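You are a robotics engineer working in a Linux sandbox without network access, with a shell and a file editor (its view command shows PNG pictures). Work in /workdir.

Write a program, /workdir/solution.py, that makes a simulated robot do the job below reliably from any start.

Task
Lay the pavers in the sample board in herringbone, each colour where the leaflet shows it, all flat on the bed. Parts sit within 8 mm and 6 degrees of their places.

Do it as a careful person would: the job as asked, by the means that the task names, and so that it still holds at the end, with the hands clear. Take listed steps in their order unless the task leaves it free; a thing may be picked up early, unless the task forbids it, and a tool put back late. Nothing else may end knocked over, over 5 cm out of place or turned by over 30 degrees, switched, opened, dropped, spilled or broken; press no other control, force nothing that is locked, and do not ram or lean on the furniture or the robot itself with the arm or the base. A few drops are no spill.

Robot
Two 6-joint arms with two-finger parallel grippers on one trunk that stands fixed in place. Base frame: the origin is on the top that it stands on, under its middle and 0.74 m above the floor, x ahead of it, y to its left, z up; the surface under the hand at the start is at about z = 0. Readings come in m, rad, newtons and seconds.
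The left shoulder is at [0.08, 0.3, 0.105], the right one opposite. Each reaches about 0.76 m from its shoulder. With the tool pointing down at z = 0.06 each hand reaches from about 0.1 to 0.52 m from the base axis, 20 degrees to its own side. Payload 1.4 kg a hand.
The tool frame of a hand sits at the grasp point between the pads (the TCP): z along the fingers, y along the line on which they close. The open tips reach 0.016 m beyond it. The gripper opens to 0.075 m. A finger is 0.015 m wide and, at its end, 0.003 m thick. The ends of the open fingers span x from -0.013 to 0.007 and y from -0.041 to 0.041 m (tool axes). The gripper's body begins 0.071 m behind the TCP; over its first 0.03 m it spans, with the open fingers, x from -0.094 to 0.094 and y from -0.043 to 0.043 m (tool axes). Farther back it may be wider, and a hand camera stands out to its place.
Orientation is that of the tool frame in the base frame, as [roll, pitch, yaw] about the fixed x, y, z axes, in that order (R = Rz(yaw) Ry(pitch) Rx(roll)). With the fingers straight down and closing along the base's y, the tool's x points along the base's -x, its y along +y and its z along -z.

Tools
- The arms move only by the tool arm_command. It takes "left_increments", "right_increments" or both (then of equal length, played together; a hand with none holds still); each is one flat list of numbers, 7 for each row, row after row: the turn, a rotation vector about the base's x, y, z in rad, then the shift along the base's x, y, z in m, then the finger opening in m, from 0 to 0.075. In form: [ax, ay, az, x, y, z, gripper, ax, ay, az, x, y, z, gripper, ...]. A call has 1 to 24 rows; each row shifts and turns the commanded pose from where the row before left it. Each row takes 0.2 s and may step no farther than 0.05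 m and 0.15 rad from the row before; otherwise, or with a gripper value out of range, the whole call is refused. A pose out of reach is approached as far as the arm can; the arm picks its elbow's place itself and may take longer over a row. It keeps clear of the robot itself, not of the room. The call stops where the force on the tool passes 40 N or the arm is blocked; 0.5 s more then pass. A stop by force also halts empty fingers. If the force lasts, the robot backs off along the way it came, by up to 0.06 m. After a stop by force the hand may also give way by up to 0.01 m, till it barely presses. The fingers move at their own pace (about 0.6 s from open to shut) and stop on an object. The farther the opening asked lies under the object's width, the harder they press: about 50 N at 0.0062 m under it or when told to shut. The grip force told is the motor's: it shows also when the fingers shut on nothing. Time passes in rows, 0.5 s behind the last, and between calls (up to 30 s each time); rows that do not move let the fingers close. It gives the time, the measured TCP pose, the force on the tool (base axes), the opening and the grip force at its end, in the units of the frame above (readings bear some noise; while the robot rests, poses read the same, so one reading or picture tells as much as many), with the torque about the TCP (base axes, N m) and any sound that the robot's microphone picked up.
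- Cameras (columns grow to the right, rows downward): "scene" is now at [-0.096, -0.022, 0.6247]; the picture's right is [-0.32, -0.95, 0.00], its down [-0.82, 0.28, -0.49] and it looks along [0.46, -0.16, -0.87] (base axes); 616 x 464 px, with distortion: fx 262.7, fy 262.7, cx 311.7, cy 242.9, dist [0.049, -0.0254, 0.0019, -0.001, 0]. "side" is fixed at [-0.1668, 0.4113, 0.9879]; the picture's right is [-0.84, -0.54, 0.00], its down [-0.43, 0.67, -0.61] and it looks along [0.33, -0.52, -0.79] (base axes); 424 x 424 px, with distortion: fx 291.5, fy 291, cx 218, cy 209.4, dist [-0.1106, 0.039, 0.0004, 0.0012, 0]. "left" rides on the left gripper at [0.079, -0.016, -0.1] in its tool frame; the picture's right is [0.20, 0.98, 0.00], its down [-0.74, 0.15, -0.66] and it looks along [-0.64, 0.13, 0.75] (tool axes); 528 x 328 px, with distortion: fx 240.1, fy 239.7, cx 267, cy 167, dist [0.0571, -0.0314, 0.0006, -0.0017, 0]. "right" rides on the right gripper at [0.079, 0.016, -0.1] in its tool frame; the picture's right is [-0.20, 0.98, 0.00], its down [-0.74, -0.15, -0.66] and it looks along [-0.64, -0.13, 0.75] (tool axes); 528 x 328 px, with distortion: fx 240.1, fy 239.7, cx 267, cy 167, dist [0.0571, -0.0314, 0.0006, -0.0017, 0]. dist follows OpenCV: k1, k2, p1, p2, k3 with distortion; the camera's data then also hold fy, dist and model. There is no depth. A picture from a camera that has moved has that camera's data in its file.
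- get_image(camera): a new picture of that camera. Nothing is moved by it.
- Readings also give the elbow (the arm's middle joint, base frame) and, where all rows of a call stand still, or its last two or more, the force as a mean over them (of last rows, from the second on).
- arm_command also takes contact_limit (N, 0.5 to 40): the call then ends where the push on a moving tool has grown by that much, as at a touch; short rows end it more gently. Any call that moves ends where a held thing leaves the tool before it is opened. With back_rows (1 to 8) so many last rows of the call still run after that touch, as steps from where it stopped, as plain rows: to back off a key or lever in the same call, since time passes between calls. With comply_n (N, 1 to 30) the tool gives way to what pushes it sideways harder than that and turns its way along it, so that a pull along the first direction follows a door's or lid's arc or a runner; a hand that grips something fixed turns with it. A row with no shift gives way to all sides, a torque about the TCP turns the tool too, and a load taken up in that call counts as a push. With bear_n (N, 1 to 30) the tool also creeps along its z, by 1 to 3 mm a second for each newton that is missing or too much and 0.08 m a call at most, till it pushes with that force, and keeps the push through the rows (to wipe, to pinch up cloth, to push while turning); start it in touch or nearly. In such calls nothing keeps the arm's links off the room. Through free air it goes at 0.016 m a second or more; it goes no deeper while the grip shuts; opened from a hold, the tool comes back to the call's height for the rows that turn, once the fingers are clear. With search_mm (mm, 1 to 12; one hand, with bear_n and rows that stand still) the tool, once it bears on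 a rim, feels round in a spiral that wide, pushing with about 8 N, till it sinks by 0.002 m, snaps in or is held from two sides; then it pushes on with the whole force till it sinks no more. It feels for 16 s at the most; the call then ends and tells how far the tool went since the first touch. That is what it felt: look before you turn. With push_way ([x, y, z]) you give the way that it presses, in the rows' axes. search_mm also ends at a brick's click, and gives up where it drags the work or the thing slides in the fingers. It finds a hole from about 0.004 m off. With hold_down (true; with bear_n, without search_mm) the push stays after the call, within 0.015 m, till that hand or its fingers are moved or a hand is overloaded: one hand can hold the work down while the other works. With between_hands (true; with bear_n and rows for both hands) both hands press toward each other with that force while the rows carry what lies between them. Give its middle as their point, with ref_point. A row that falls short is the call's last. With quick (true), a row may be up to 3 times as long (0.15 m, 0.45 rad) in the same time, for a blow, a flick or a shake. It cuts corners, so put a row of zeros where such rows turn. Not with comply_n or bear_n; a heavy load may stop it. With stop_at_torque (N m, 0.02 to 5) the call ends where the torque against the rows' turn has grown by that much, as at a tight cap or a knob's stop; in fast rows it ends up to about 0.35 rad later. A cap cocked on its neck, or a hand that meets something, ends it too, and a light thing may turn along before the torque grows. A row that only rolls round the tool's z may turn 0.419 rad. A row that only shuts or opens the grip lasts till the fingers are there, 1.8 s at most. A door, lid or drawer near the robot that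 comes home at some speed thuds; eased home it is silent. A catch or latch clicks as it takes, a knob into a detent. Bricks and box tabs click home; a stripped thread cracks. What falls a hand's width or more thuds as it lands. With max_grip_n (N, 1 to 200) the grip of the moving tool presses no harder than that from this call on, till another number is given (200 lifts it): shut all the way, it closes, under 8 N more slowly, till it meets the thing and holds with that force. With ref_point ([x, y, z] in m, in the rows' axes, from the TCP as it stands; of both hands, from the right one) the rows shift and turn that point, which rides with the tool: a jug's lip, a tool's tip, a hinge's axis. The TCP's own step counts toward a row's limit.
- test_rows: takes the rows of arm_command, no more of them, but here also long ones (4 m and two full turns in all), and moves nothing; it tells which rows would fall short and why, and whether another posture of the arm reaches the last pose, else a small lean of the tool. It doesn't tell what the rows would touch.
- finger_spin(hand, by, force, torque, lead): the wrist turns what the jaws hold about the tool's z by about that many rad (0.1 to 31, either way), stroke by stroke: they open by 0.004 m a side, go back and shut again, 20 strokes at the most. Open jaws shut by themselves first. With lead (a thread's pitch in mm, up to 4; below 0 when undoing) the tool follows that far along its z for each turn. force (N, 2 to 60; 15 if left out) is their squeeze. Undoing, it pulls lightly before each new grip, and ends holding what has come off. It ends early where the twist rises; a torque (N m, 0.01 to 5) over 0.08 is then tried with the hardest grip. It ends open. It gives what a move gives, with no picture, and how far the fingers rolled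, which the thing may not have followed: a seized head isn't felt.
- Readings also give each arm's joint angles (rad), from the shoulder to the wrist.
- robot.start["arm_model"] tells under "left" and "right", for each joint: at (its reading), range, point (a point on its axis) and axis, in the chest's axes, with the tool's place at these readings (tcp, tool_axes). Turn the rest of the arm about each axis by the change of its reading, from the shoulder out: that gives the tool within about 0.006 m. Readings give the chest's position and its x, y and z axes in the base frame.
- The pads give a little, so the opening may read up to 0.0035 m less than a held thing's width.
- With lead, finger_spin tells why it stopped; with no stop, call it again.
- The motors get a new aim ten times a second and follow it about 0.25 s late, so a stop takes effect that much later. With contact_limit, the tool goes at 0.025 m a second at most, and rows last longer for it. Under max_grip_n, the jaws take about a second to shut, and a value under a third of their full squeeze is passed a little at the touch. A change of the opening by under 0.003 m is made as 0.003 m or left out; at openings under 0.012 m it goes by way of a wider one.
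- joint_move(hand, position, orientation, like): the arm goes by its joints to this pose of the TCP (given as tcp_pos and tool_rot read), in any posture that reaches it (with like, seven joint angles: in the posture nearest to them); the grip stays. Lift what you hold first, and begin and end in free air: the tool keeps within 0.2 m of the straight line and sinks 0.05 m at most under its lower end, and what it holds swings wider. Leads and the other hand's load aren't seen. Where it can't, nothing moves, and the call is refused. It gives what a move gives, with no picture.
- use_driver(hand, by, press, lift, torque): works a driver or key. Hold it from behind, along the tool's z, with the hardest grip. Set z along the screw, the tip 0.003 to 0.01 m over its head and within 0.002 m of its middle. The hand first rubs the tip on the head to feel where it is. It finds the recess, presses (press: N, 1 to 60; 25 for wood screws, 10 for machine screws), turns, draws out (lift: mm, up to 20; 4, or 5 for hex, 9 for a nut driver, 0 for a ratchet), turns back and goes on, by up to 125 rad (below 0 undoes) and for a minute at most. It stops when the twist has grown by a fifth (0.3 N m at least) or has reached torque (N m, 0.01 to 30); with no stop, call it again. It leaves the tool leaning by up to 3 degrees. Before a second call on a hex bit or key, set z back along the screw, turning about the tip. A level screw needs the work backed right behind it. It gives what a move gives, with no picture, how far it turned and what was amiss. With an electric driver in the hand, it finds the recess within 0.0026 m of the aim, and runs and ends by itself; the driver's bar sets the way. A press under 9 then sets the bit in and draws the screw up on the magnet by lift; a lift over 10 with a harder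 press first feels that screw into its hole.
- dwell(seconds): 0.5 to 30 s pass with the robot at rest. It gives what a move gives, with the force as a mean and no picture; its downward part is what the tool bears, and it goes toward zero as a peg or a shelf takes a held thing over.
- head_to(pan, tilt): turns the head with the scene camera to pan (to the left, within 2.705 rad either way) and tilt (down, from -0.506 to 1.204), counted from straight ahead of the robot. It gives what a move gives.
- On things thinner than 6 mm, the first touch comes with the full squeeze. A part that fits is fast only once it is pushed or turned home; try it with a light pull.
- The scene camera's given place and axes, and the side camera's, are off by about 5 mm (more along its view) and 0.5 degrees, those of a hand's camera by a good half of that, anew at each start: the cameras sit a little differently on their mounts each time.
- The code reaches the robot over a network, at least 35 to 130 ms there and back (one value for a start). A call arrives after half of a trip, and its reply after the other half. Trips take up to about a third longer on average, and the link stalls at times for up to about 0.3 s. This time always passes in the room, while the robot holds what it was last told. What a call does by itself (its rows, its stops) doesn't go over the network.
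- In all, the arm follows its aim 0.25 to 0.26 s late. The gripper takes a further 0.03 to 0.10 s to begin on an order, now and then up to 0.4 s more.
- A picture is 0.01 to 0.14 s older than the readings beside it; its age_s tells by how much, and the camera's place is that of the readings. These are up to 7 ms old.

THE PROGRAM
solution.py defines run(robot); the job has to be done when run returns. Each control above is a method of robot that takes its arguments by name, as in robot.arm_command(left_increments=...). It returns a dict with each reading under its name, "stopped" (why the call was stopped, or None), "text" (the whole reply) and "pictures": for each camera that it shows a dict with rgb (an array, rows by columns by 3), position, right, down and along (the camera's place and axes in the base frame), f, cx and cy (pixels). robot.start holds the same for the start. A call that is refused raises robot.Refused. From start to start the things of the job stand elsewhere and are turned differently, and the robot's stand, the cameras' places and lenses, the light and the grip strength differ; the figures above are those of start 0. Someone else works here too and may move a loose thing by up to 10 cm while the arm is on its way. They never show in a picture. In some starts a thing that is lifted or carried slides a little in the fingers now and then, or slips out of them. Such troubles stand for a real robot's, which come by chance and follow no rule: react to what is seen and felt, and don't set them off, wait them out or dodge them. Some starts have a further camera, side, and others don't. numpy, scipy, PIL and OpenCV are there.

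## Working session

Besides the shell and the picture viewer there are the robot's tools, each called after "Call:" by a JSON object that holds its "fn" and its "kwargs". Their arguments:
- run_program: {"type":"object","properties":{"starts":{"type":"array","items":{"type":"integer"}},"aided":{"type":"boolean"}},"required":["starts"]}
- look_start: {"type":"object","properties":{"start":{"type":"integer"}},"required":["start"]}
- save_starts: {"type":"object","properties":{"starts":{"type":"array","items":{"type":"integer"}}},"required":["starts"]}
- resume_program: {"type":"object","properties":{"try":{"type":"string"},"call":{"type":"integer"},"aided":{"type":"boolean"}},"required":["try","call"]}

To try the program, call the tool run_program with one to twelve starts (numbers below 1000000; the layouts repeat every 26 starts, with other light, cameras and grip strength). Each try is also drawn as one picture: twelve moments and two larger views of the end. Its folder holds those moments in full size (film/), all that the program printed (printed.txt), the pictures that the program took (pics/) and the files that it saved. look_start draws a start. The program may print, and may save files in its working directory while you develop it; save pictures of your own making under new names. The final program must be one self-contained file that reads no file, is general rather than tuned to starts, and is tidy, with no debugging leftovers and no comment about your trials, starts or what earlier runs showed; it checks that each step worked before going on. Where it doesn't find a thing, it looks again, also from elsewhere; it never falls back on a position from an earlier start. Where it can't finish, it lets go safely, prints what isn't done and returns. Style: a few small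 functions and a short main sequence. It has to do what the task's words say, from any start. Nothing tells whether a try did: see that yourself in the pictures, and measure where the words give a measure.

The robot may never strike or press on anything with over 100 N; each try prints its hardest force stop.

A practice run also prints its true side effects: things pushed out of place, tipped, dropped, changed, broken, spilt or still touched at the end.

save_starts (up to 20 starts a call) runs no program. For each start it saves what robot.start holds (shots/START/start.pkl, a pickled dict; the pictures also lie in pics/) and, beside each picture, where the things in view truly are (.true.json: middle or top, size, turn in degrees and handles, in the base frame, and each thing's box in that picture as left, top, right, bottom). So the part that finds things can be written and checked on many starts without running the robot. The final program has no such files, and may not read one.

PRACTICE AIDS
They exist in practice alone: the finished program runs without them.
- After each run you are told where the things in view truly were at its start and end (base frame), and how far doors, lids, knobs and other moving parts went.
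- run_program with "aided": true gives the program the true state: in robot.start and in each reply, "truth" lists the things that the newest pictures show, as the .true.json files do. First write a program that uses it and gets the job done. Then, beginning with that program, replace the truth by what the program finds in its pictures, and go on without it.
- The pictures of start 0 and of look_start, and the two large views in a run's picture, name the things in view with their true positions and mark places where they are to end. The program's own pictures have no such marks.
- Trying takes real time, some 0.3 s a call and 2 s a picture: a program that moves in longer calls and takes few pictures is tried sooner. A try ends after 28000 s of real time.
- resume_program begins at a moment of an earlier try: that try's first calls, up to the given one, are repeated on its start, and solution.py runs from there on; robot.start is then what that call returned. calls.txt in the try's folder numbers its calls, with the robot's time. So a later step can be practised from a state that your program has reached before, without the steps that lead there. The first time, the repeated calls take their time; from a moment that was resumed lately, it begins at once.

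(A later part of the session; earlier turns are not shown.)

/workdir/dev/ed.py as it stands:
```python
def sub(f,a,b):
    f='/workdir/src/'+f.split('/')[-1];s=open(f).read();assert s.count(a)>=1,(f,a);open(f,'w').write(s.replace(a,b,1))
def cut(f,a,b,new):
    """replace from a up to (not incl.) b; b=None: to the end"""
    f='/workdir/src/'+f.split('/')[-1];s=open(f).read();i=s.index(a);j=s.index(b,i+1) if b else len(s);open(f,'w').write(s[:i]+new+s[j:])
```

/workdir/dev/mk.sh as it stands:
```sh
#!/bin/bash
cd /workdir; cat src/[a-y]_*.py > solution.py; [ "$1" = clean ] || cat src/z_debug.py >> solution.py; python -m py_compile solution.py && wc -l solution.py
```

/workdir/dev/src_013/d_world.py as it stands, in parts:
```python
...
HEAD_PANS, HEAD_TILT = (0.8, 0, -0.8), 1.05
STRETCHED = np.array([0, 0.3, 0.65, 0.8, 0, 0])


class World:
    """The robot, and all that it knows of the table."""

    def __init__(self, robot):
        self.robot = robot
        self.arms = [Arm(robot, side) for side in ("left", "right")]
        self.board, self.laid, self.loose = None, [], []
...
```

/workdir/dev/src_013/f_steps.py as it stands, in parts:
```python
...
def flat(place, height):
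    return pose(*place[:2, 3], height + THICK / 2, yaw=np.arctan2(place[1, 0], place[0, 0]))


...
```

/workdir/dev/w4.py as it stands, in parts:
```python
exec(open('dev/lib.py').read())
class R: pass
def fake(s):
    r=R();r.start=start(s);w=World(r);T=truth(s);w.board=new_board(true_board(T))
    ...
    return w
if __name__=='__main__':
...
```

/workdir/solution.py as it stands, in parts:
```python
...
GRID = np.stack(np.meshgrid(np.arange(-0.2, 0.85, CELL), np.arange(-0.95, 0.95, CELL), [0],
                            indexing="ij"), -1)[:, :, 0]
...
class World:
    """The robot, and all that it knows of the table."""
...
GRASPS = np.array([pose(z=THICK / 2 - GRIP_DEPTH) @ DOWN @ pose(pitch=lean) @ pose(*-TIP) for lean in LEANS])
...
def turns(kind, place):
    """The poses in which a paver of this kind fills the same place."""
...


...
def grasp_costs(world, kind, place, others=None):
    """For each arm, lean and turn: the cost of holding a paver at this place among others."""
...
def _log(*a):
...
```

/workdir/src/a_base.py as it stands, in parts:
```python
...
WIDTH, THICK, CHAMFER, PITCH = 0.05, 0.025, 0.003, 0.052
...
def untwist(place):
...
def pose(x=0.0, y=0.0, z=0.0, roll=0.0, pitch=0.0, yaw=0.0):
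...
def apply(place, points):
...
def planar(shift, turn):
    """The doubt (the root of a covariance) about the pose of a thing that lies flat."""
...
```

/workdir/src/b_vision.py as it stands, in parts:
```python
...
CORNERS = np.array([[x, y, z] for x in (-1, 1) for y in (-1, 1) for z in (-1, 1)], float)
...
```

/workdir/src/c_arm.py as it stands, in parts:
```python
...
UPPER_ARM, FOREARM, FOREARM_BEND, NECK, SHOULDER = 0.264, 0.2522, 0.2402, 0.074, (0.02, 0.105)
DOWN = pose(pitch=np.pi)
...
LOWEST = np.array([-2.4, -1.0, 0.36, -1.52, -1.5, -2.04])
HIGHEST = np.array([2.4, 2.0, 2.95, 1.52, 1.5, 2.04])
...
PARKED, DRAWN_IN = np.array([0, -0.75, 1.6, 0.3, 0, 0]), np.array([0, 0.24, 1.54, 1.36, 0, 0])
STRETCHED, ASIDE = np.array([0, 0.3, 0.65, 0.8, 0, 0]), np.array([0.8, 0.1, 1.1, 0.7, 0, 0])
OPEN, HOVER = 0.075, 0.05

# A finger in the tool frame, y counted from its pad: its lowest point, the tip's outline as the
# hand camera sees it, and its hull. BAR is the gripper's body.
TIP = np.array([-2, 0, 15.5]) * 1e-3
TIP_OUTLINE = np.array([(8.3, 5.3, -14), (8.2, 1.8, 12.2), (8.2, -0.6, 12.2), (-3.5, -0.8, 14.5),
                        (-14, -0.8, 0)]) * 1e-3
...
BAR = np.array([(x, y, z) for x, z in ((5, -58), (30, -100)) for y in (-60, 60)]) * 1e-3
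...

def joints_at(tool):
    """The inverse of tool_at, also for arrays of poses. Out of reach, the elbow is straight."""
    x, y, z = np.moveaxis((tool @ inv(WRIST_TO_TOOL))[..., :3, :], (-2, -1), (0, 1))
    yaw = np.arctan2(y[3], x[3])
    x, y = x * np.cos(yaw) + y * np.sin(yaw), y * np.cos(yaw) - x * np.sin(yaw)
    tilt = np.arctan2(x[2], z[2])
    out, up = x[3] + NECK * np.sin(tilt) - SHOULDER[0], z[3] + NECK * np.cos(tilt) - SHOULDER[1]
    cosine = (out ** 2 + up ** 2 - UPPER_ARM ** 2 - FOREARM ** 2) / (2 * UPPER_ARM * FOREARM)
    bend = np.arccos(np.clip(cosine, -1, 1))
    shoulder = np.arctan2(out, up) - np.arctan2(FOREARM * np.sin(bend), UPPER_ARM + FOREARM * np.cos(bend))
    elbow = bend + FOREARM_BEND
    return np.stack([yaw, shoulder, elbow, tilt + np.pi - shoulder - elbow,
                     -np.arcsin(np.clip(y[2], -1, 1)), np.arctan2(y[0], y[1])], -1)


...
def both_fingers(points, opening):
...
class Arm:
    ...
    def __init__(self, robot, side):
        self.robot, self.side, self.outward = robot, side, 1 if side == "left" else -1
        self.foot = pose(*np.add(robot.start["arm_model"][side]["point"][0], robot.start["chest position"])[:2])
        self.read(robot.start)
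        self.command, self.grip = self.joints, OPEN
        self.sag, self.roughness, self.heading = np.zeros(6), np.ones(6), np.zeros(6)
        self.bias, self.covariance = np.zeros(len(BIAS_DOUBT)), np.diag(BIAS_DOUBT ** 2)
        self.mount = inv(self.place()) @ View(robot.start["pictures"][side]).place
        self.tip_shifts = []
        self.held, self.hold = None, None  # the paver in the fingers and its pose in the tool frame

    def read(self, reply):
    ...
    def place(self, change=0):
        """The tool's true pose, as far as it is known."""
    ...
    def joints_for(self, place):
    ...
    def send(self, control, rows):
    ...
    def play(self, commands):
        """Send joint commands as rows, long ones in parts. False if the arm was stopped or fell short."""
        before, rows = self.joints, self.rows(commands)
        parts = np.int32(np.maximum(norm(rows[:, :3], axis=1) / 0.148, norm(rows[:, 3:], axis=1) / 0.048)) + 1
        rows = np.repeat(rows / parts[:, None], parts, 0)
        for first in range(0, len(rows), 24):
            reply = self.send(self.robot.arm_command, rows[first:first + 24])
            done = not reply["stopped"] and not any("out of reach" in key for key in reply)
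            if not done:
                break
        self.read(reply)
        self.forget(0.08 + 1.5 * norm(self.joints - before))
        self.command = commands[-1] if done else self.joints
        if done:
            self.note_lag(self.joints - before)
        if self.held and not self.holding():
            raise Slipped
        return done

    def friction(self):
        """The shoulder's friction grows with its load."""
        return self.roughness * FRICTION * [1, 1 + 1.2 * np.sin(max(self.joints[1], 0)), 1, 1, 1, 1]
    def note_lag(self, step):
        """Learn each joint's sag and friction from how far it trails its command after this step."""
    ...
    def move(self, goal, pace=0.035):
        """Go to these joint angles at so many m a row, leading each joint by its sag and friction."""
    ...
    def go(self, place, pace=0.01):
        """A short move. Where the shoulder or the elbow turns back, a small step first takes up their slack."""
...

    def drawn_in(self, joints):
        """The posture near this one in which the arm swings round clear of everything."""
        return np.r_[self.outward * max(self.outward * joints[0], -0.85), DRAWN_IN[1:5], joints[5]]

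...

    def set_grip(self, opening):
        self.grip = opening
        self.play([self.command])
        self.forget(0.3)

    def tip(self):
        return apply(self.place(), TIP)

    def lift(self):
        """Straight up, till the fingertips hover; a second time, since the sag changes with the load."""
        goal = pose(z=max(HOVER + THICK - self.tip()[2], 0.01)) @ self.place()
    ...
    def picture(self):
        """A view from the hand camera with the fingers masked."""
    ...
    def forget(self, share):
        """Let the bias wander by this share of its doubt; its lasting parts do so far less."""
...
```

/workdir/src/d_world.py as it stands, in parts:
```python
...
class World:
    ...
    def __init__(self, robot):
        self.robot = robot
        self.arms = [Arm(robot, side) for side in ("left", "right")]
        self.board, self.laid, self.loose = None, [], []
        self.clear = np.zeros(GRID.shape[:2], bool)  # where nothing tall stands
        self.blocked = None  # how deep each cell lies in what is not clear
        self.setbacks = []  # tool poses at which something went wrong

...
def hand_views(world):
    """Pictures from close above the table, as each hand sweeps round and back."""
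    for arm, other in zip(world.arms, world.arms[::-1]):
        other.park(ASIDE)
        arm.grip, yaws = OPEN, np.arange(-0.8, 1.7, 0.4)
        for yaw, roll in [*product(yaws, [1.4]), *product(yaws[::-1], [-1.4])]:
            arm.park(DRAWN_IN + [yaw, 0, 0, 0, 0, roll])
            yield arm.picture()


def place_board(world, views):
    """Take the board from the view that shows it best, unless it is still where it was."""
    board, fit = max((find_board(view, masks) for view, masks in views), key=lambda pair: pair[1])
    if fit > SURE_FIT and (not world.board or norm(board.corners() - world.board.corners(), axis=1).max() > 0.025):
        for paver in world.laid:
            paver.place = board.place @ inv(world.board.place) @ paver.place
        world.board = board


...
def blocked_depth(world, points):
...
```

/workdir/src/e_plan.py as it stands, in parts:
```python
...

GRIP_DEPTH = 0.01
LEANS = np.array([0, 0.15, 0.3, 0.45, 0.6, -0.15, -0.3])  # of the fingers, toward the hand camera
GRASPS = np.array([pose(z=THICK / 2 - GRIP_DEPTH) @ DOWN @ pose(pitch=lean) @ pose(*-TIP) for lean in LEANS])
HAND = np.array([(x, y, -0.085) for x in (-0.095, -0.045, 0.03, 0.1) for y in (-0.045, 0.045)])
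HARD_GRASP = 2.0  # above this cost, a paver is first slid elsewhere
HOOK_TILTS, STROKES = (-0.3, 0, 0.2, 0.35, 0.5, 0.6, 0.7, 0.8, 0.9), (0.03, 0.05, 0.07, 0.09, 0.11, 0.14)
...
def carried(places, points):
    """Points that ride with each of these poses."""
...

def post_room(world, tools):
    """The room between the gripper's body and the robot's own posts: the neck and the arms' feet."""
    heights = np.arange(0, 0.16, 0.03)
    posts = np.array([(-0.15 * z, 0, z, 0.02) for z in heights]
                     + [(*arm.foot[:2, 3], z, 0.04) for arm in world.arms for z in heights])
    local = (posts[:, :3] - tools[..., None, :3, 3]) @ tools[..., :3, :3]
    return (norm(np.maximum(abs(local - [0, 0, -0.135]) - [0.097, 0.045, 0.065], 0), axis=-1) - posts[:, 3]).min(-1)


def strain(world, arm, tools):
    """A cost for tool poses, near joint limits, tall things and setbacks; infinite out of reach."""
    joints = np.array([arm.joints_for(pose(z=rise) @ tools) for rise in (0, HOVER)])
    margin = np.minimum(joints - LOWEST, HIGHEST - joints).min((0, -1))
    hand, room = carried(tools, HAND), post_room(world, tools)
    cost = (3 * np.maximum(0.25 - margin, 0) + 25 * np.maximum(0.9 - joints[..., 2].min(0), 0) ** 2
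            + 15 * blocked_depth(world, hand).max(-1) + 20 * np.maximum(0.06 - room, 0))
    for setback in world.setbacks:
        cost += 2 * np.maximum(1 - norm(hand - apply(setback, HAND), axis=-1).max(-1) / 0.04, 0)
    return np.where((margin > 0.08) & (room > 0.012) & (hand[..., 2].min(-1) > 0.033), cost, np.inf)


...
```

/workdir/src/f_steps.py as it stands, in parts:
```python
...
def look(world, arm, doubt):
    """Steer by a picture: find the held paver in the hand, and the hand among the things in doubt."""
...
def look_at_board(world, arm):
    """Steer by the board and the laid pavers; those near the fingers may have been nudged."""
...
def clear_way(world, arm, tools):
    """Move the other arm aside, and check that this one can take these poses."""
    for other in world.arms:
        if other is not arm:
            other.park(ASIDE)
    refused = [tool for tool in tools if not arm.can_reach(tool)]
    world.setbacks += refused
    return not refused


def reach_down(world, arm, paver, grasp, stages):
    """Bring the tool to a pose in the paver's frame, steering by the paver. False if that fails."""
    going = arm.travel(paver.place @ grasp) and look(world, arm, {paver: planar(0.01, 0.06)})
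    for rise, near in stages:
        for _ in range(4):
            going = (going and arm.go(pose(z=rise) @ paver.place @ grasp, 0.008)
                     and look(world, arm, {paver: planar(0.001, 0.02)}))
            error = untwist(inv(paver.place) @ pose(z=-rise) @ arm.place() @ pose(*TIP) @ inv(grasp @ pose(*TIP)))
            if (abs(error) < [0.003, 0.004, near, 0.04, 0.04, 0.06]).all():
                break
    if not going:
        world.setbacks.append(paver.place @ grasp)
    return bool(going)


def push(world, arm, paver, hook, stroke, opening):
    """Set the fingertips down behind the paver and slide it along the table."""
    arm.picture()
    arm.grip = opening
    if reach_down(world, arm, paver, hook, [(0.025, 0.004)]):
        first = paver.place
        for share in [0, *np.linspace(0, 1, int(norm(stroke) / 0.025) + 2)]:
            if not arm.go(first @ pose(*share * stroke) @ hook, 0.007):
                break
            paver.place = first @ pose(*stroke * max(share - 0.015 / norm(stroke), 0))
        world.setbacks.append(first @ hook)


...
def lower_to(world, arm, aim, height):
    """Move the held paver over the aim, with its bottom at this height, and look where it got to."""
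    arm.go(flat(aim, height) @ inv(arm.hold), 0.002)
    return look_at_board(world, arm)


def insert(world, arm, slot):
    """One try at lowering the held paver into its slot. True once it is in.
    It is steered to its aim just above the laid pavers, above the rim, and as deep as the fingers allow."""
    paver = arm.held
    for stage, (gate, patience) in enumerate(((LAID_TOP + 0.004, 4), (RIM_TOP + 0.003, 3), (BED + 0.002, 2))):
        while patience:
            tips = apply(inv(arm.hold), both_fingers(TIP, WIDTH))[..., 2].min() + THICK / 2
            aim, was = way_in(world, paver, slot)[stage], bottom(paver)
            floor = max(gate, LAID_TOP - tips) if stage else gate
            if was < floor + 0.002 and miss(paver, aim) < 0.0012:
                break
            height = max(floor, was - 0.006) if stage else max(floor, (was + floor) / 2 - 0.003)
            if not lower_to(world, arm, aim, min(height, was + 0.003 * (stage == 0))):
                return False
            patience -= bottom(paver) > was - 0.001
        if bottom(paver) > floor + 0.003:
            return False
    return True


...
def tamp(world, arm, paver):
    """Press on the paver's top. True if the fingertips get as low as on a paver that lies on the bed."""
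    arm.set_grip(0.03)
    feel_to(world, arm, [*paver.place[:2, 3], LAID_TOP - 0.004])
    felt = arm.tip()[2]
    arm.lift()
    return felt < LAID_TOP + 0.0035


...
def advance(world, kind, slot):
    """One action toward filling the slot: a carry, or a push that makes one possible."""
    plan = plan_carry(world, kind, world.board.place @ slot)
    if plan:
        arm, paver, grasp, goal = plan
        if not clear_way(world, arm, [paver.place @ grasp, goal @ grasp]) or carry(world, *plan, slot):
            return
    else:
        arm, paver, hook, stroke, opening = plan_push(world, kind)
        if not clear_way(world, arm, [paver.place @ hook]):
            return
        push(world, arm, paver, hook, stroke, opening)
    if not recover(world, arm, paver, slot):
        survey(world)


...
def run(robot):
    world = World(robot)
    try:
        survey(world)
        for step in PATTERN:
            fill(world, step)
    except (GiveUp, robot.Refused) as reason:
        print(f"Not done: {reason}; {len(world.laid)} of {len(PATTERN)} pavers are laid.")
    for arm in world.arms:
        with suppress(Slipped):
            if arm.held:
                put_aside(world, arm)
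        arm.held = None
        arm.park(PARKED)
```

```bash
cd /workdir && python3 - <<'E'
exec(open('dev/ed.py').read())
sub('c_arm.py','''STRETCHED, ASIDE = np.array([0, 0.3, 0.65, 0.8, 0, 0]), np.array([0.8, 0.1, 1.1, 0.7, 0, 0])
OPEN, HOVER = 0.075, 0.05

# A finger in the tool frame, y counted from its pad: its lowest point, the tip's outline as the
# hand camera sees it, and its hull. BAR is the gripper's body.
TIP = np.array([-2, 0, 15.5]) * 1e-3
''','''STRETCHED = np.array([0, 0.3, 0.65, 0.8, 0, 0])
INWARD = 0.85  # turned farther than this, an arm may come close to the neck
OPEN, HOVER = 0.075, 0.05

# A finger in the tool frame, y counted from its pad: its tip, the corners of that tip, the tip's
# outline as the hand camera sees it, and the finger's hull. BAR is the gripper's body.
TIP = np.array([-2, 0, 15.5]) * 1e-3
TIP_CORNERS = np.array([(7, 0, 16.5), (-3, 0, 17), (-13, 0, 14)]) * 1e-3
''')
sub('c_arm.py','''def joints_at(tool):''','''def arm_points(joints):
    """Shoulder, elbow and wrist in the frame of the arm's foot, also for arrays of postures."""
    yaw, shoulder, elbow = joints[..., :1], joints[..., 1:2], joints[..., 2:3]
    links, angles = [0, UPPER_ARM, FOREARM], shoulder + (elbow - FOREARM_BEND) * [0, 0, 1]
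    out, up = SHOULDER[0] + (links * np.sin(angles)).cumsum(-1), SHOULDER[1] + (links * np.cos(angles)).cumsum(-1)
    return np.stack([out * np.cos(yaw), out * np.sin(yaw), up], -1)


def joints_at(tool):''')
sub('c_arm.py','''        self.tip_shifts = []
''','''        self.tip_shifts, self.partner = [], None
''')
cut('c_arm.py','''        self.read(reply)
        self.forget(0.08''','''        if self.held and not''','''        self.read(reply)
        self.forget(0.08 + 1.5 * norm(self.joints - before))
        if reply["stopped"]:  # that resets the commands of both arms
            self.partner.read(reply)
            self.command, self.partner.command = self.joints, self.partner.joints
        elif done:
            self.command = commands[-1]
            self.note_lag(self.joints - before)
        else:
            self.command = self.joints + self.sag
''')
cut('c_arm.py','    def drawn_in(self, joints):','    def set_grip','''    def route(self, goal):
        """Postures on the way to the goal. The arm swings round drawn in, and keeps its shape near the neck."""
        ways = []
        for joints in (self.joints, goal):
            yaw = self.outward * max(self.outward * joints[0], -INWARD)
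            raised = [np.r_[yaw, joints[1] - 0.12, joints[2:]]] if abs(yaw - joints[0]) > 0.1 else []
            ways.append([*raised, np.r_[yaw, DRAWN_IN[1:5], joints[5]]])
        return [*ways[0], *ways[1][::-1], goal]

    def travel(self, place):
        """A long move, from above one place to above another."""
        return all(self.move(joints) or self.move(joints)
                   for joints in self.route(self.joints_for(pose(z=HOVER) @ place)))

    def can_reach(self, place):
        """Ask the robot whether its own body leaves room to travel there, and some more to steer."""
        stops = [self.joints, *self.route(self.joints_for(pose(z=HOVER) @ place))]
        path = [joints for a, b in zip(stops, stops[1:]) for joints in np.linspace(a, b, 5)[1:]]
        around = [self.joints_for(pose(x, y, -0.003) @ place) for x, y in 0.005 * CORNERS[::2, :2]]
        rows = self.rows(np.clip([*path, *around], LOWEST, HIGHEST))
        return not any("fall short" in key for key in self.send(self.robot.test_rows, rows))

    def park(self, posture):
        """Bring the arm to a posture, by way of drawing it in if it is low."""
        goal = posture * [self.outward, 1, 1, 1, 1, 1]
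        if self.place()[2, 3] < 0.2:
            for joints in self.route(goal)[:-2]:
                self.move(joints)
        if abs(self.joints - goal).max() > 0.15:
            self.move(goal)

''')
sub('c_arm.py','''    def tip(self):
        return apply(self.place(), TIP)
''','''    def tip(self):
        """The point between the fingertips, at the height of their lowest corner."""
        corners = apply(self.place(), both_fingers(TIP_CORNERS, self.opening))
        return np.r_[apply(self.place(), TIP)[:2], corners[..., 2].min()]
''')
sub('d_world.py','''        self.board, self.laid, self.loose = None, [], []
''','''        self.arms[0].partner, self.arms[1].partner = self.arms[::-1]
        self.board, self.laid, self.loose = None, [], []
''')
cut('d_world.py','    for arm, other in zip(world.arms','def place_board','''    for arm in world.arms:
        arm.partner.park(PARKED)
        yaws = [yaw for yaw in np.arange(-0.8, 1.7, 0.4)
                if blocked_depth(world, apply(arm.foot @ pose(yaw=arm.outward * yaw), [0.3, 0, 0])) < 0.05]
        arm.grip = OPEN
        for yaw, roll in [*product(yaws, [1.4]), *product(yaws[::-1], [-1.4])]:
            arm.park(DRAWN_IN + [yaw, 0, 0, 0, 0, roll])
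            yield arm.picture()


''')
sub('e_plan.py','GRIP_DEPTH = 0.01\n','GRIP_DEPTH = 0.012\n')
sub('e_plan.py','''GRASPS = np.array([pose(z=THICK / 2 - GRIP_DEPTH) @ DOWN @ pose(pitch=lean) @ pose(*-TIP) for lean in LEANS])
''','''GRASPS = np.array([pose(z=THICK / 2 - GRIP_DEPTH - apply(tool, TIP_CORNERS)[:, 2].min()) @ tool
                   for tool in [DOWN @ pose(pitch=lean) @ pose(*-TIP) for lean in LEANS]])
''')
sub('e_plan.py','''HARD_GRASP =''','''# The room that the robot keeps around itself. Balls in the tool frame: middle and radius; rods in
# the base frame (the neck, its foot and the arms' feet): both ends and radius.
HAND_BALLS = np.array([(x, side * y, z, radius) for side in (-1, 1) for x, y, z, radius in [
    (0, 39, 4, 5), (-81, 53, -65, 12), (-16, 32, -54, 30), (-45, 0, -92, 48), (84, 0, -116, 12), (-41, 0, -164, 33)]]) * 1e-3
BODY_RODS = np.array([(40, 0, 0, -156, 0, 500, 27), (0, 0, 0, 0, 0, 28, 58),
                      (60, 228, 32, 60, 372, 32, 49), (60, -228, 32, 60, -372, 32, 49)]) * 1e-3
WRIST_RADIUS, UPPER_ARM_RADIUS = 0.062, 0.055
HARD_GRASP =''')
cut('e_plan.py','def post_room','    for setback in','''def rod_distance(points, a, b):
    along = np.clip(((points - a) * (b - a)).sum(-1) / ((b - a) ** 2).sum(-1), 0, 1)
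    return norm(points - a - along[..., None] * (b - a), axis=-1)


def body_room(arm, tools, joints):
    """The room between the hand and the rest of the robot."""
    shoulder, elbow, wrist = np.split(apply(arm.foot, arm_points(joints)), 3, -2)
    balls, radii = np.concatenate([carried(tools, HAND_BALLS[:, :3]), wrist], -2), [*HAND_BALLS[:, 3], WRIST_RADIUS]
    rods = [(shoulder, elbow, UPPER_ARM_RADIUS), *((rod[:3], rod[3:6], rod[6]) for rod in BODY_RODS)]
    return np.min([(rod_distance(balls, a, b) - radius - radii).min(-1) for a, b, radius in rods], 0)


def strain(world, arm, tools):
    """A cost for tool poses, near joint limits, the robot, tall things and setbacks; infinite out of reach."""
    both = np.array([tools, pose(z=HOVER) @ tools])
    joints, hand = arm.joints_for(both), carried(tools, HAND)
    margin, room = np.minimum(joints - LOWEST, HIGHEST - joints).min((0, -1)), body_room(arm, both, joints).min(0)
    cost = (3 * np.maximum(0.25 - margin, 0) + 25 * np.maximum(0.9 - joints[..., 2].min(0), 0) ** 2
            + 15 * blocked_depth(world, hand).max(-1) + 1500 * np.maximum(0.04 - room, 0) ** 2)
''')
sub('e_plan.py','(room > 0.012)','(room > -0.005)')
sub('f_steps.py','''    for other in world.arms:
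        if other is not arm:
            other.park(ASIDE)
''','''    arm.partner.park(PARKED)
''')
cut('f_steps.py','    going = arm.travel(paver.place @ grasp)','def push(','''    going = arm.travel(paver.place @ grasp) and look(world, arm, {paver: planar(0.01, 0.06)})
    for rise, near in stages:
        for _ in range(4):
            going = (going and arm.go(pose(z=rise) @ paver.place @ grasp, 0.008)
                     and look(world, arm, {paver: planar(0.001, 0.02)}))
            error = untwist(inv(paver.place) @ pose(z=-rise) @ arm.place() @ pose(*TIP) @ inv(grasp @ pose(*TIP)))
            off = (abs(error) / [0.003, 0.004, near, 0.04, 0.04, 0.06]).max()
            if off < 1:
                break
        going = going and off < 2.5
    if not going:
        world.setbacks.append(paver.place @ grasp)
    return bool(going)


''')
sub('f_steps.py','''    arm.go(flat(aim, height) @ inv(arm.hold), 0.002)
    return look_at_board(world, arm)
''','''    return arm.go(flat(aim, height) @ inv(arm.hold), 0.002) and look_at_board(world, arm)
''')
sub('f_steps.py','both_fingers(TIP, WIDTH)','both_fingers(TIP_CORNERS, WIDTH)')
sub('f_steps.py','LAID_TOP + 0.0035','LAID_TOP + 0.0045')
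E
dev/mk.sh; cat dev/w7.py; python3 dev/w4.py
```

```text
1410 solution.py
__name__='x'
exec(open('dev/w4.py').read())
def tall(w):
    m=np.zeros(GRID.shape[:2],bool)
    for t in w.tall:
        P=pose(*t['centre'][:2],yaw=np.radians(t['yaw']));m|=(abs(apply(inv(P),GRID))[...,:2]<np.array(t['size'][:2])/2).all(-1)
    w.blocked=np.float32(ndimage.distance_transform_edt(m)*CELL);return m
ims=[]
for s in range(26):
    w=fake(s);m=tall(w);im=np.full((330,620,3),255,np.uint8);px=lambda p:np.int32(np.c_[310-p[:,1]*330,290-p[:,0]*330])
    im[tuple(px(GRID[m]).T[::-1].clip(0,[[329],[619]]))]=0
    def draw(t,c):
        for mid,size,_,_ in t.boxes[:1] if t.kind!='board' else t.boxes: cv2.polylines(im,[cv2.convexHull(px(apply(t.place,mid+CORNERS*size)))],True,c)
    for t in w.scene(): draw(t,(0,0,0))
    allp=list(w.loose);dist=lambda p:min(norm(p.place[:2,3]-a.foot[:2,3]) for a in w.arms)
    for p in sorted(allp,key=dist):
        out=[];k=p.kind;real=w.others
        for it in range(4):
            c=grasp_costs(w,p.kind,p.place,w.others(p)).min()
            if c<=HARD_GRASP: break
            full=w.loose;w.others=lambda q:[w.board]+[t for t in full if t is not q];w.loose=[p]
            try: arm,_,hook,stroke,op=plan_push(w,k)
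            except GiveUp: out.append('FAIL');draw(p,(0,0,255));break
            finally: w.loose=full;del w.others
            T=p.place@hook;out.append('%s tilt %.0f op %.0f len %.0f'%(arm.side,np.degrees(np.arccos(-T[2,2])),op*1e3,norm(stroke)*1e3-15))
            a=p.place[:3,3].copy();p.place=p.place@pose(*stroke*(1-.015/norm(stroke)));draw(p,(0,160,0));cv2.line(im,*map(tuple,px(np.array([a,p.place[:3,3]])).tolist()),(255,0,0))
        if out: print(s,k,out,'%.1f'%c)
        if out: w.loose.remove(p)
    ims.append(im)
mont(ims[:15],'/tmp/a.png',3,1);mont(ims[15:],'/tmp/b.png',3,1)
0 red 0.561 0.102 r 0.539 rel -47 cost inf inf pole 0.570 gap 0.025
0 red 0.533 -0.602 r 0.561 rel  30 cost inf inf pole 0.804 gap 0.045
0 buff 0.141 -0.199 r 0.130 rel  11 cost 1.6 1.6 pole 0.244 gap 0.022
0 buff 0.400 -0.772 r 0.582 rel -21 cost inf inf pole 0.869 gap 0.062
0 buff 0.504 -0.691 r 0.591 rel  55 cost inf inf pole 0.855 gap 0.034
1 red 0.114 -0.010 r 0.295 rel  -3 cost 1.2 1.2 pole 0.114 gap 0.082
1 red 0.577 -0.532 r 0.567 rel  -2 cost inf inf pole 0.785 gap 0.037
1 buff 0.510 -0.707 r 0.607 rel  53 cost inf inf pole 0.872 gap 0.127
2 red 0.327 -0.779 r 0.548 rel -49 cost inf inf pole 0.845 gap 0.053
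2 red 0.529 -0.542 r 0.528 rel  44 cost inf inf pole 0.757 gap 0.046
2 red 0.518 0.039 r 0.527 rel   1 cost inf inf pole 0.519 gap 0.039
2 red 0.566 -0.689 r 0.638 rel  87 cost inf inf pole 0.892 gap 0.078
3 red 0.596 0.304 r 0.536 rel  29 cost inf inf pole 0.669 gap 0.034
3 red 0.589 -0.341 r 0.530 rel   5 cost inf inf pole 0.681 gap 0.037
4 red 0.572 -0.277 r 0.513 rel  -4 cost 2.1 2.1 pole 0.636 gap 0.045
4 red 0.549 -0.166 r 0.507 rel -27 cost 1.9 1.9 pole 0.574 gap 0.051
4 buff 0.552 0.513 r 0.536 rel -36 cost inf inf pole 0.754 gap 0.027
5 red 0.607 0.002 r 0.623 rel  68 cost inf inf pole 0.607 gap 0.042
5 buff 0.586 0.142 r 0.549 rel  69 cost inf inf pole 0.603 gap 0.067
5 buff 0.510 -0.732 r 0.624 rel  29 cost inf inf pole 0.892 gap 0.087
6 red 0.583 0.283 r 0.523 rel  -8 cost inf inf pole 0.648 gap 0.031
6 red 0.176 0.279 r 0.118 rel -52 cost 1.1 1.1 pole 0.330 gap 0.043
7 red 0.166 -0.333 r 0.111 rel -85 cost inf inf pole 0.372 gap 0.050
7 red 0.592 0.383 r 0.539 rel -48 cost inf inf pole 0.705 gap 0.038
8 red 0.604 0.133 r 0.569 rel -22 cost inf inf pole 0.618 gap 0.037
8 red 0.560 -0.558 r 0.563 rel  77 cost inf inf pole 0.791 gap 0.052
9 red 0.591 0.096 r 0.569 rel -89 cost inf inf pole 0.599 gap 0.095
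9 red 0.577 -0.570 r 0.583 rel -75 cost inf inf pole 0.811 gap 0.080
9 buff 0.068 -0.155 r 0.145 rel  15 cost 1.0 1.0 pole 0.169 gap 0.066
10 red 0.366 0.720 r 0.520 rel  32 cost inf inf pole 0.808 gap 0.055
10 red 0.674 0.492 r 0.643 rel -64 cost inf inf pole 0.834 gap 0.053
10 red 0.120 0.166 r 0.147 rel -66 cost inf inf pole 0.205 gap 0.057
10 red 0.519 -0.094 r 0.503 rel -85 cost inf inf pole 0.527 gap 0.079
10 buff 0.467 0.625 r 0.521 rel  50 cost inf inf pole 0.780 gap 0.056
10 buff 0.598 -0.235 r 0.542 rel  12 cost inf inf pole 0.643 gap 0.082
11 red 0.570 -0.539 r 0.563 rel   7 cost inf inf pole 0.784 gap 0.045
11 red 0.111 0.005 r 0.299 rel   8 cost 1.3 1.3 pole 0.111 gap 0.095
11 red 0.469 0.010 r 0.501 rel  42 cost 2.0 2.0 pole 0.469 gap 0.028
11 red 0.419 -0.747 r 0.573 rel  46 cost inf inf pole 0.856 gap 0.036
11 buff 0.179 -0.343 r 0.127 rel  72 cost 1.2 1.2 pole 0.387 gap 0.042
12 red 0.542 0.694 r 0.623 rel  26 cost inf inf pole 0.881 gap 0.079
12 red 0.529 -0.102 r 0.509 rel  10 cost 1.4 1.4 pole 0.539 gap 0.033
13 red 0.305 0.793 r 0.551 rel -74 cost inf inf pole 0.850 gap 0.021
13 red 0.643 0.592 r 0.652 rel -84 cost inf inf pole 0.874 gap 0.072
13 red 0.519 0.541 r 0.518 rel -43 cost inf inf pole 0.750 gap 0.054
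14 red 0.570 -0.264 r 0.511 rel -54 cost inf inf pole 0.628 gap 0.049
14 buff 0.544 0.595 r 0.567 rel -79 cost inf inf pole 0.806 gap 0.041
15 red 0.172 -0.263 r 0.118 rel -61 cost 1.4 1.4 pole 0.314 gap 0.018
15 buff 0.570 -0.358 r 0.513 rel   1 cost 2.2 2.2 pole 0.673 gap 0.077
16 buff 0.484 0.658 r 0.555 rel  37 cost inf inf pole 0.817 gap 0.046
17 red 0.179 0.358 r 0.132 rel -12 cost 1.8 1.8 pole 0.400 gap 0.036
17 red 0.557 0.439 r 0.516 rel -87 cost inf inf pole 0.709 gap 0.028
18 red 0.520 0.521 r 0.511 rel   0 cost 1.6 1.6 pole 0.736 gap 0.036
18 buff 0.030 0.106 r 0.196 rel  55 cost 1.2 1.2 pole 0.110 gap 0.083
18 buff 0.608 -0.244 r 0.551 rel  -3 cost inf inf pole 0.655 gap 0.103
19 red 0.569 0.496 r 0.545 rel -36 cost inf inf pole 0.755 gap 0.147
19 red 0.594 0.277 r 0.534 rel  16 cost inf inf pole 0.655 gap 0.085
20 red 0.622 -0.048 r 0.616 rel  57 cost inf inf pole 0.624 gap 0.090
20 red 0.425 0.719 r 0.556 rel -53 cost inf inf pole 0.835 gap 0.040
20 red 0.555 0.673 r 0.620 rel  75 cost inf inf pole 0.872 gap 0.037
20 buff 0.148 0.212 r 0.124 rel  24 cost 1.9 1.9 pole 0.259 gap 0.047
21 buff 0.139 0.192 r 0.134 rel  77 cost 1.4 1.4 pole 0.237 gap 0.059
21 buff 0.411 0.711 r 0.540 rel -71 cost inf inf pole 0.821 gap 0.080
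22 red 0.599 -0.233 r 0.543 rel  46 cost inf inf pole 0.643 gap 0.050
22 red 0.573 0.444 r 0.533 rel   3 cost inf inf pole 0.725 gap 0.035
23 red 0.064 0.145 r 0.155 rel -65 cost 2.6 2.6 pole 0.158 gap 0.107
23 red 0.492 -0.730 r 0.609 rel -82 cost inf inf pole 0.880 gap 0.111
24 red -0.004 -0.104 r 0.206 rel  47 cost 1.9 1.9 pole 0.104 gap 0.075
24 buff 0.431 -0.792 r 0.616 rel  68 cost inf inf pole 0.902 gap 0.044
25 red 0.617 -0.607 r 0.636 rel -83 cost inf inf pole 0.866 gap 0.060
25 buff 0.573 0.129 r 0.541 rel  22 cost 1.9 1.9 pole 0.587 gap 0.125
25 buff 0.483 -0.647 r 0.547 rel  44 cost inf inf pole 0.807 gap 0.051
[('leaflet', [0.669, -0.149, 0.133], [0.42, 0.193, 0.265], -93.0)]
```

```bash
cd /workdir && cat > dev/exp8.py <<'E'

def _run(robot):
    w=World(robot);w.blocked=np.zeros(GRID.shape[:2],np.float32)
    for a in w.arms: a.park(PARKED)
    rnd=np.random.default_rng(0);out=[]
    for arm in w.arms:
        s=arm.outward;arm.move(DRAWN_IN);n=0
        while n<150:
            if n%2: a,r=rnd.uniform(0,1.9),rnd.uniform(.095,.16);x,y=r*np.cos(a),s*r*np.sin(a)
            else: a,r=rnd.uniform(-1.6,1.0),rnd.uniform(.105,.17);x,y=.06+r*np.cos(a),s*(.3+r*np.sin(a))
            P=pose(x,y,THICK/2,yaw=rnd.uniform(0,7));c=grasp_costs(w,'red',P)[w.arms.index(arm)]
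            l,t=np.unravel_index(c.argmin(),c.shape);n+=1
            if c.min()==np.inf: out.append((n%2,x,y,np.inf,0,0,0));continue
            T=turns('red',P)[t]@GRASPS[l];both=np.array([T,pose(z=HOVER)@T])
            out.append((n%2,x,y,c.min(),body_room(arm,both,arm.joints_for(both)).min(),arm.can_reach(T),LEANS[l]))
            if not out[-1][5]: _log(np.array(out[-1][1:5])*1e3,np.degrees(arm.joints_for(T)))
        arm.park(PARKED)
    o=np.array(out,float)
    for k in (0,1):
        for lo,hi in((0,.5),(.5,1),(1,1.5),(1.5,2),(2,3),(3,9),(9,np.inf)):
            m=(o[:,0]==k)&(o[:,3]>lo)&(o[:,3]<=hi);print('pole' if k==0 else 'foot',lo,hi,m.sum(),int(o[m,5].sum()))
E
dev/mk.sh && cat dev/exp8.py >> solution.py
```

```text
1410 solution.py
```

Call:
{"fn": "run_program", "kwargs": {"starts": [3], "aided": true}}

```text
start 3: the program ran to its end; ended at 62 s after 300 calls; force stops 0; side effects: none; picture: runs/017_start3/film.png
truly, at the start (base frame, m): sample board middle [0.377, 0.016, 0.013], turned 179.0 degrees; clay paver middle [0.263, 0.256, 0.013], turned 164.0 degrees; clay paver middle [0.338, -0.261, 0.013], turned 106.0 degrees; clay paver middle [0.307, 0.512, 0.013], turned 59.0 degrees; clay paver middle [0.457, -0.222, 0.013], turned 24.0 degrees; clay paver middle [0.596, 0.304, 0.013], turned -151.0 degrees; clay paver middle [0.196, -0.426, 0.013], turned 180.0 degrees; clay paver middle [0.253, 0.372, 0.013], turned -15.0 degrees; clay paver middle [0.345, -0.469, 0.013], turned -134.0 degrees; clay paver middle [0.442, 0.297, 0.013], turned 32.0 degrees; clay paver middle [0.589, -0.341, 0.013], turned -179.0 degrees; half paver middle [0.076, 0.114, 0.013], turned 123.0 degrees; half paver middle [0.219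, -0.339, 0.013], turned 39.0 degrees; half paver middle [0.433, 0.471, 0.013], turned 73.0 degrees; half paver middle [0.525, -0.43, 0.013], turned 151.0 degrees; leaflet middle [0.689, 0.01, 0.133], turned -88.0 degrees
truly, at the end (base frame, m): sample board middle [0.377, 0.016, 0.013], turned 179.0 degrees; clay paver middle [0.263, 0.256, 0.013], turned 164.0 degrees; clay paver middle [0.338, -0.261, 0.013], turned 106.0 degrees; clay paver middle [0.307, 0.512, 0.013], turned 59.0 degrees; clay paver middle [0.457, -0.222, 0.013], turned 24.0 degrees; clay paver middle [0.596, 0.304, 0.013], turned -151.0 degrees; clay paver middle [0.196, -0.426, 0.013], turned 180.0 degrees; clay paver middle [0.253, 0.372, 0.013], turned -15.0 degrees; clay paver middle [0.345, -0.469, 0.013], turned -134.0 degrees; clay paver middle [0.442, 0.297, 0.013], turned 32.0 degrees; clay paver middle [0.589, -0.341, 0.013], turned -179.0 degrees; half paver middle [0.076, 0.114, 0.013], turned 123.0 degrees; half paver middle [0.219, -0.339, 0.013], turned 39.0 degrees; half paver middle [0.433, 0.471, 0.013], turned 73.0 degrees; half paver middle [0.525, -0.43, 0.013], turned 151.0 degrees
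pole 0 0.5 66 66
pole 0.5 1 20 19
pole 1 1.5 22 17
pole 1.5 2 15 6
pole 2 3 17 0
pole 3 9 0 0
pole 9 inf 2 0
foot 0 0.5 40 40
foot 0.5 1 24 23
foot 1 1.5 23 23
foot 1.5 2 21 18
foot 2 3 19 10
foot 3 9 10 3
foot 9 inf 8 0
cpu 1;
```

```bash
cd /workdir && sed -i 's/if c<=HARD_GRASP: break/if c<=HG: break/; s/^ims=\[\]/ims=[];HG=float(sys.argv[1])/' dev/w7.py && sed -i "s/try: arm,_,hook,stroke,op=plan_push(w,k)/if it==0 and len(sys.argv)>2 and dist(p)>.35: w.loose=full;del w.others;break\n            try: arm,_,hook,stroke,op=plan_push(w,k)/; s/out.append('%s tilt %.0f op %.0f len %.0f'%(arm.side,/out.append('(%.3f %.3f) %.1f strain %.1f %.1f %s tilt %.0f op %.0f len %.0f'%(*p.place[:2,3],c,strain(w,arm,T),strain(w,arm,p.place@pose(*stroke)@hook),arm.side,/" dev/w7.py && time python3 dev/w7.py 1.3 near
```

```text
0 buff ['(0.141 -0.199) 1.6 strain 0.2 2.1 right tilt 17 op 30 len 30', '(0.115 -0.185) 1.4 strain 0.1 2.8 left tilt 17 op 30 len 30', '(0.100 -0.211) inf strain 3.1 0.2 left tilt 20 op 30 len 140'] 0.1
7 red ['(0.166 -0.333) inf strain 1.0 1.5 right tilt 17 op 0 len 140'] 0.0
10 red ['(0.120 0.166) inf strain 1.9 0.0 right tilt 29 op 30 len 50'] 0.0
15 red ['(0.172 -0.263) 1.4 strain 0.1 0.2 right tilt 17 op 0 len 30', '(0.150 -0.243) 2.9 strain 0.9 2.7 right tilt 0 op 0 len 140'] 1.2
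17 red ['(0.179 0.358) 1.8 strain 1.0 0.6 left tilt 29 op 30 len 90'] 1.0
20 buff ['(0.148 0.212) 1.9 strain 0.2 0.0 right tilt 20 op 0 len 50'] 0.1
21 buff ['(0.139 0.192) 1.4 strain 0.0 0.9 right tilt 20 op 30 len 140'] 0.4
23 red ['(0.064 0.145) 2.6 strain 1.6 0.7 left tilt 29 op 0 len 140'] 0.0
24 red ['(-0.004 -0.104) 1.9 strain 1.3 0.3 left tilt 29 op 0 len 140'] 0.6
real	0m9.801s
user	0m9.949s
sys	0m0.132s
```

```bash
cd /workdir && python3 - <<'E'
exec(open('dev/ed.py').read())
sub('f_steps.py','clear_way(world, arm, [paver.place @ hook])','clear_way(world, arm, [paver.place @ hook, paver.place @ pose(*stroke) @ hook])')
E
dev/mk.sh
```

```text
1410 solution.py
```

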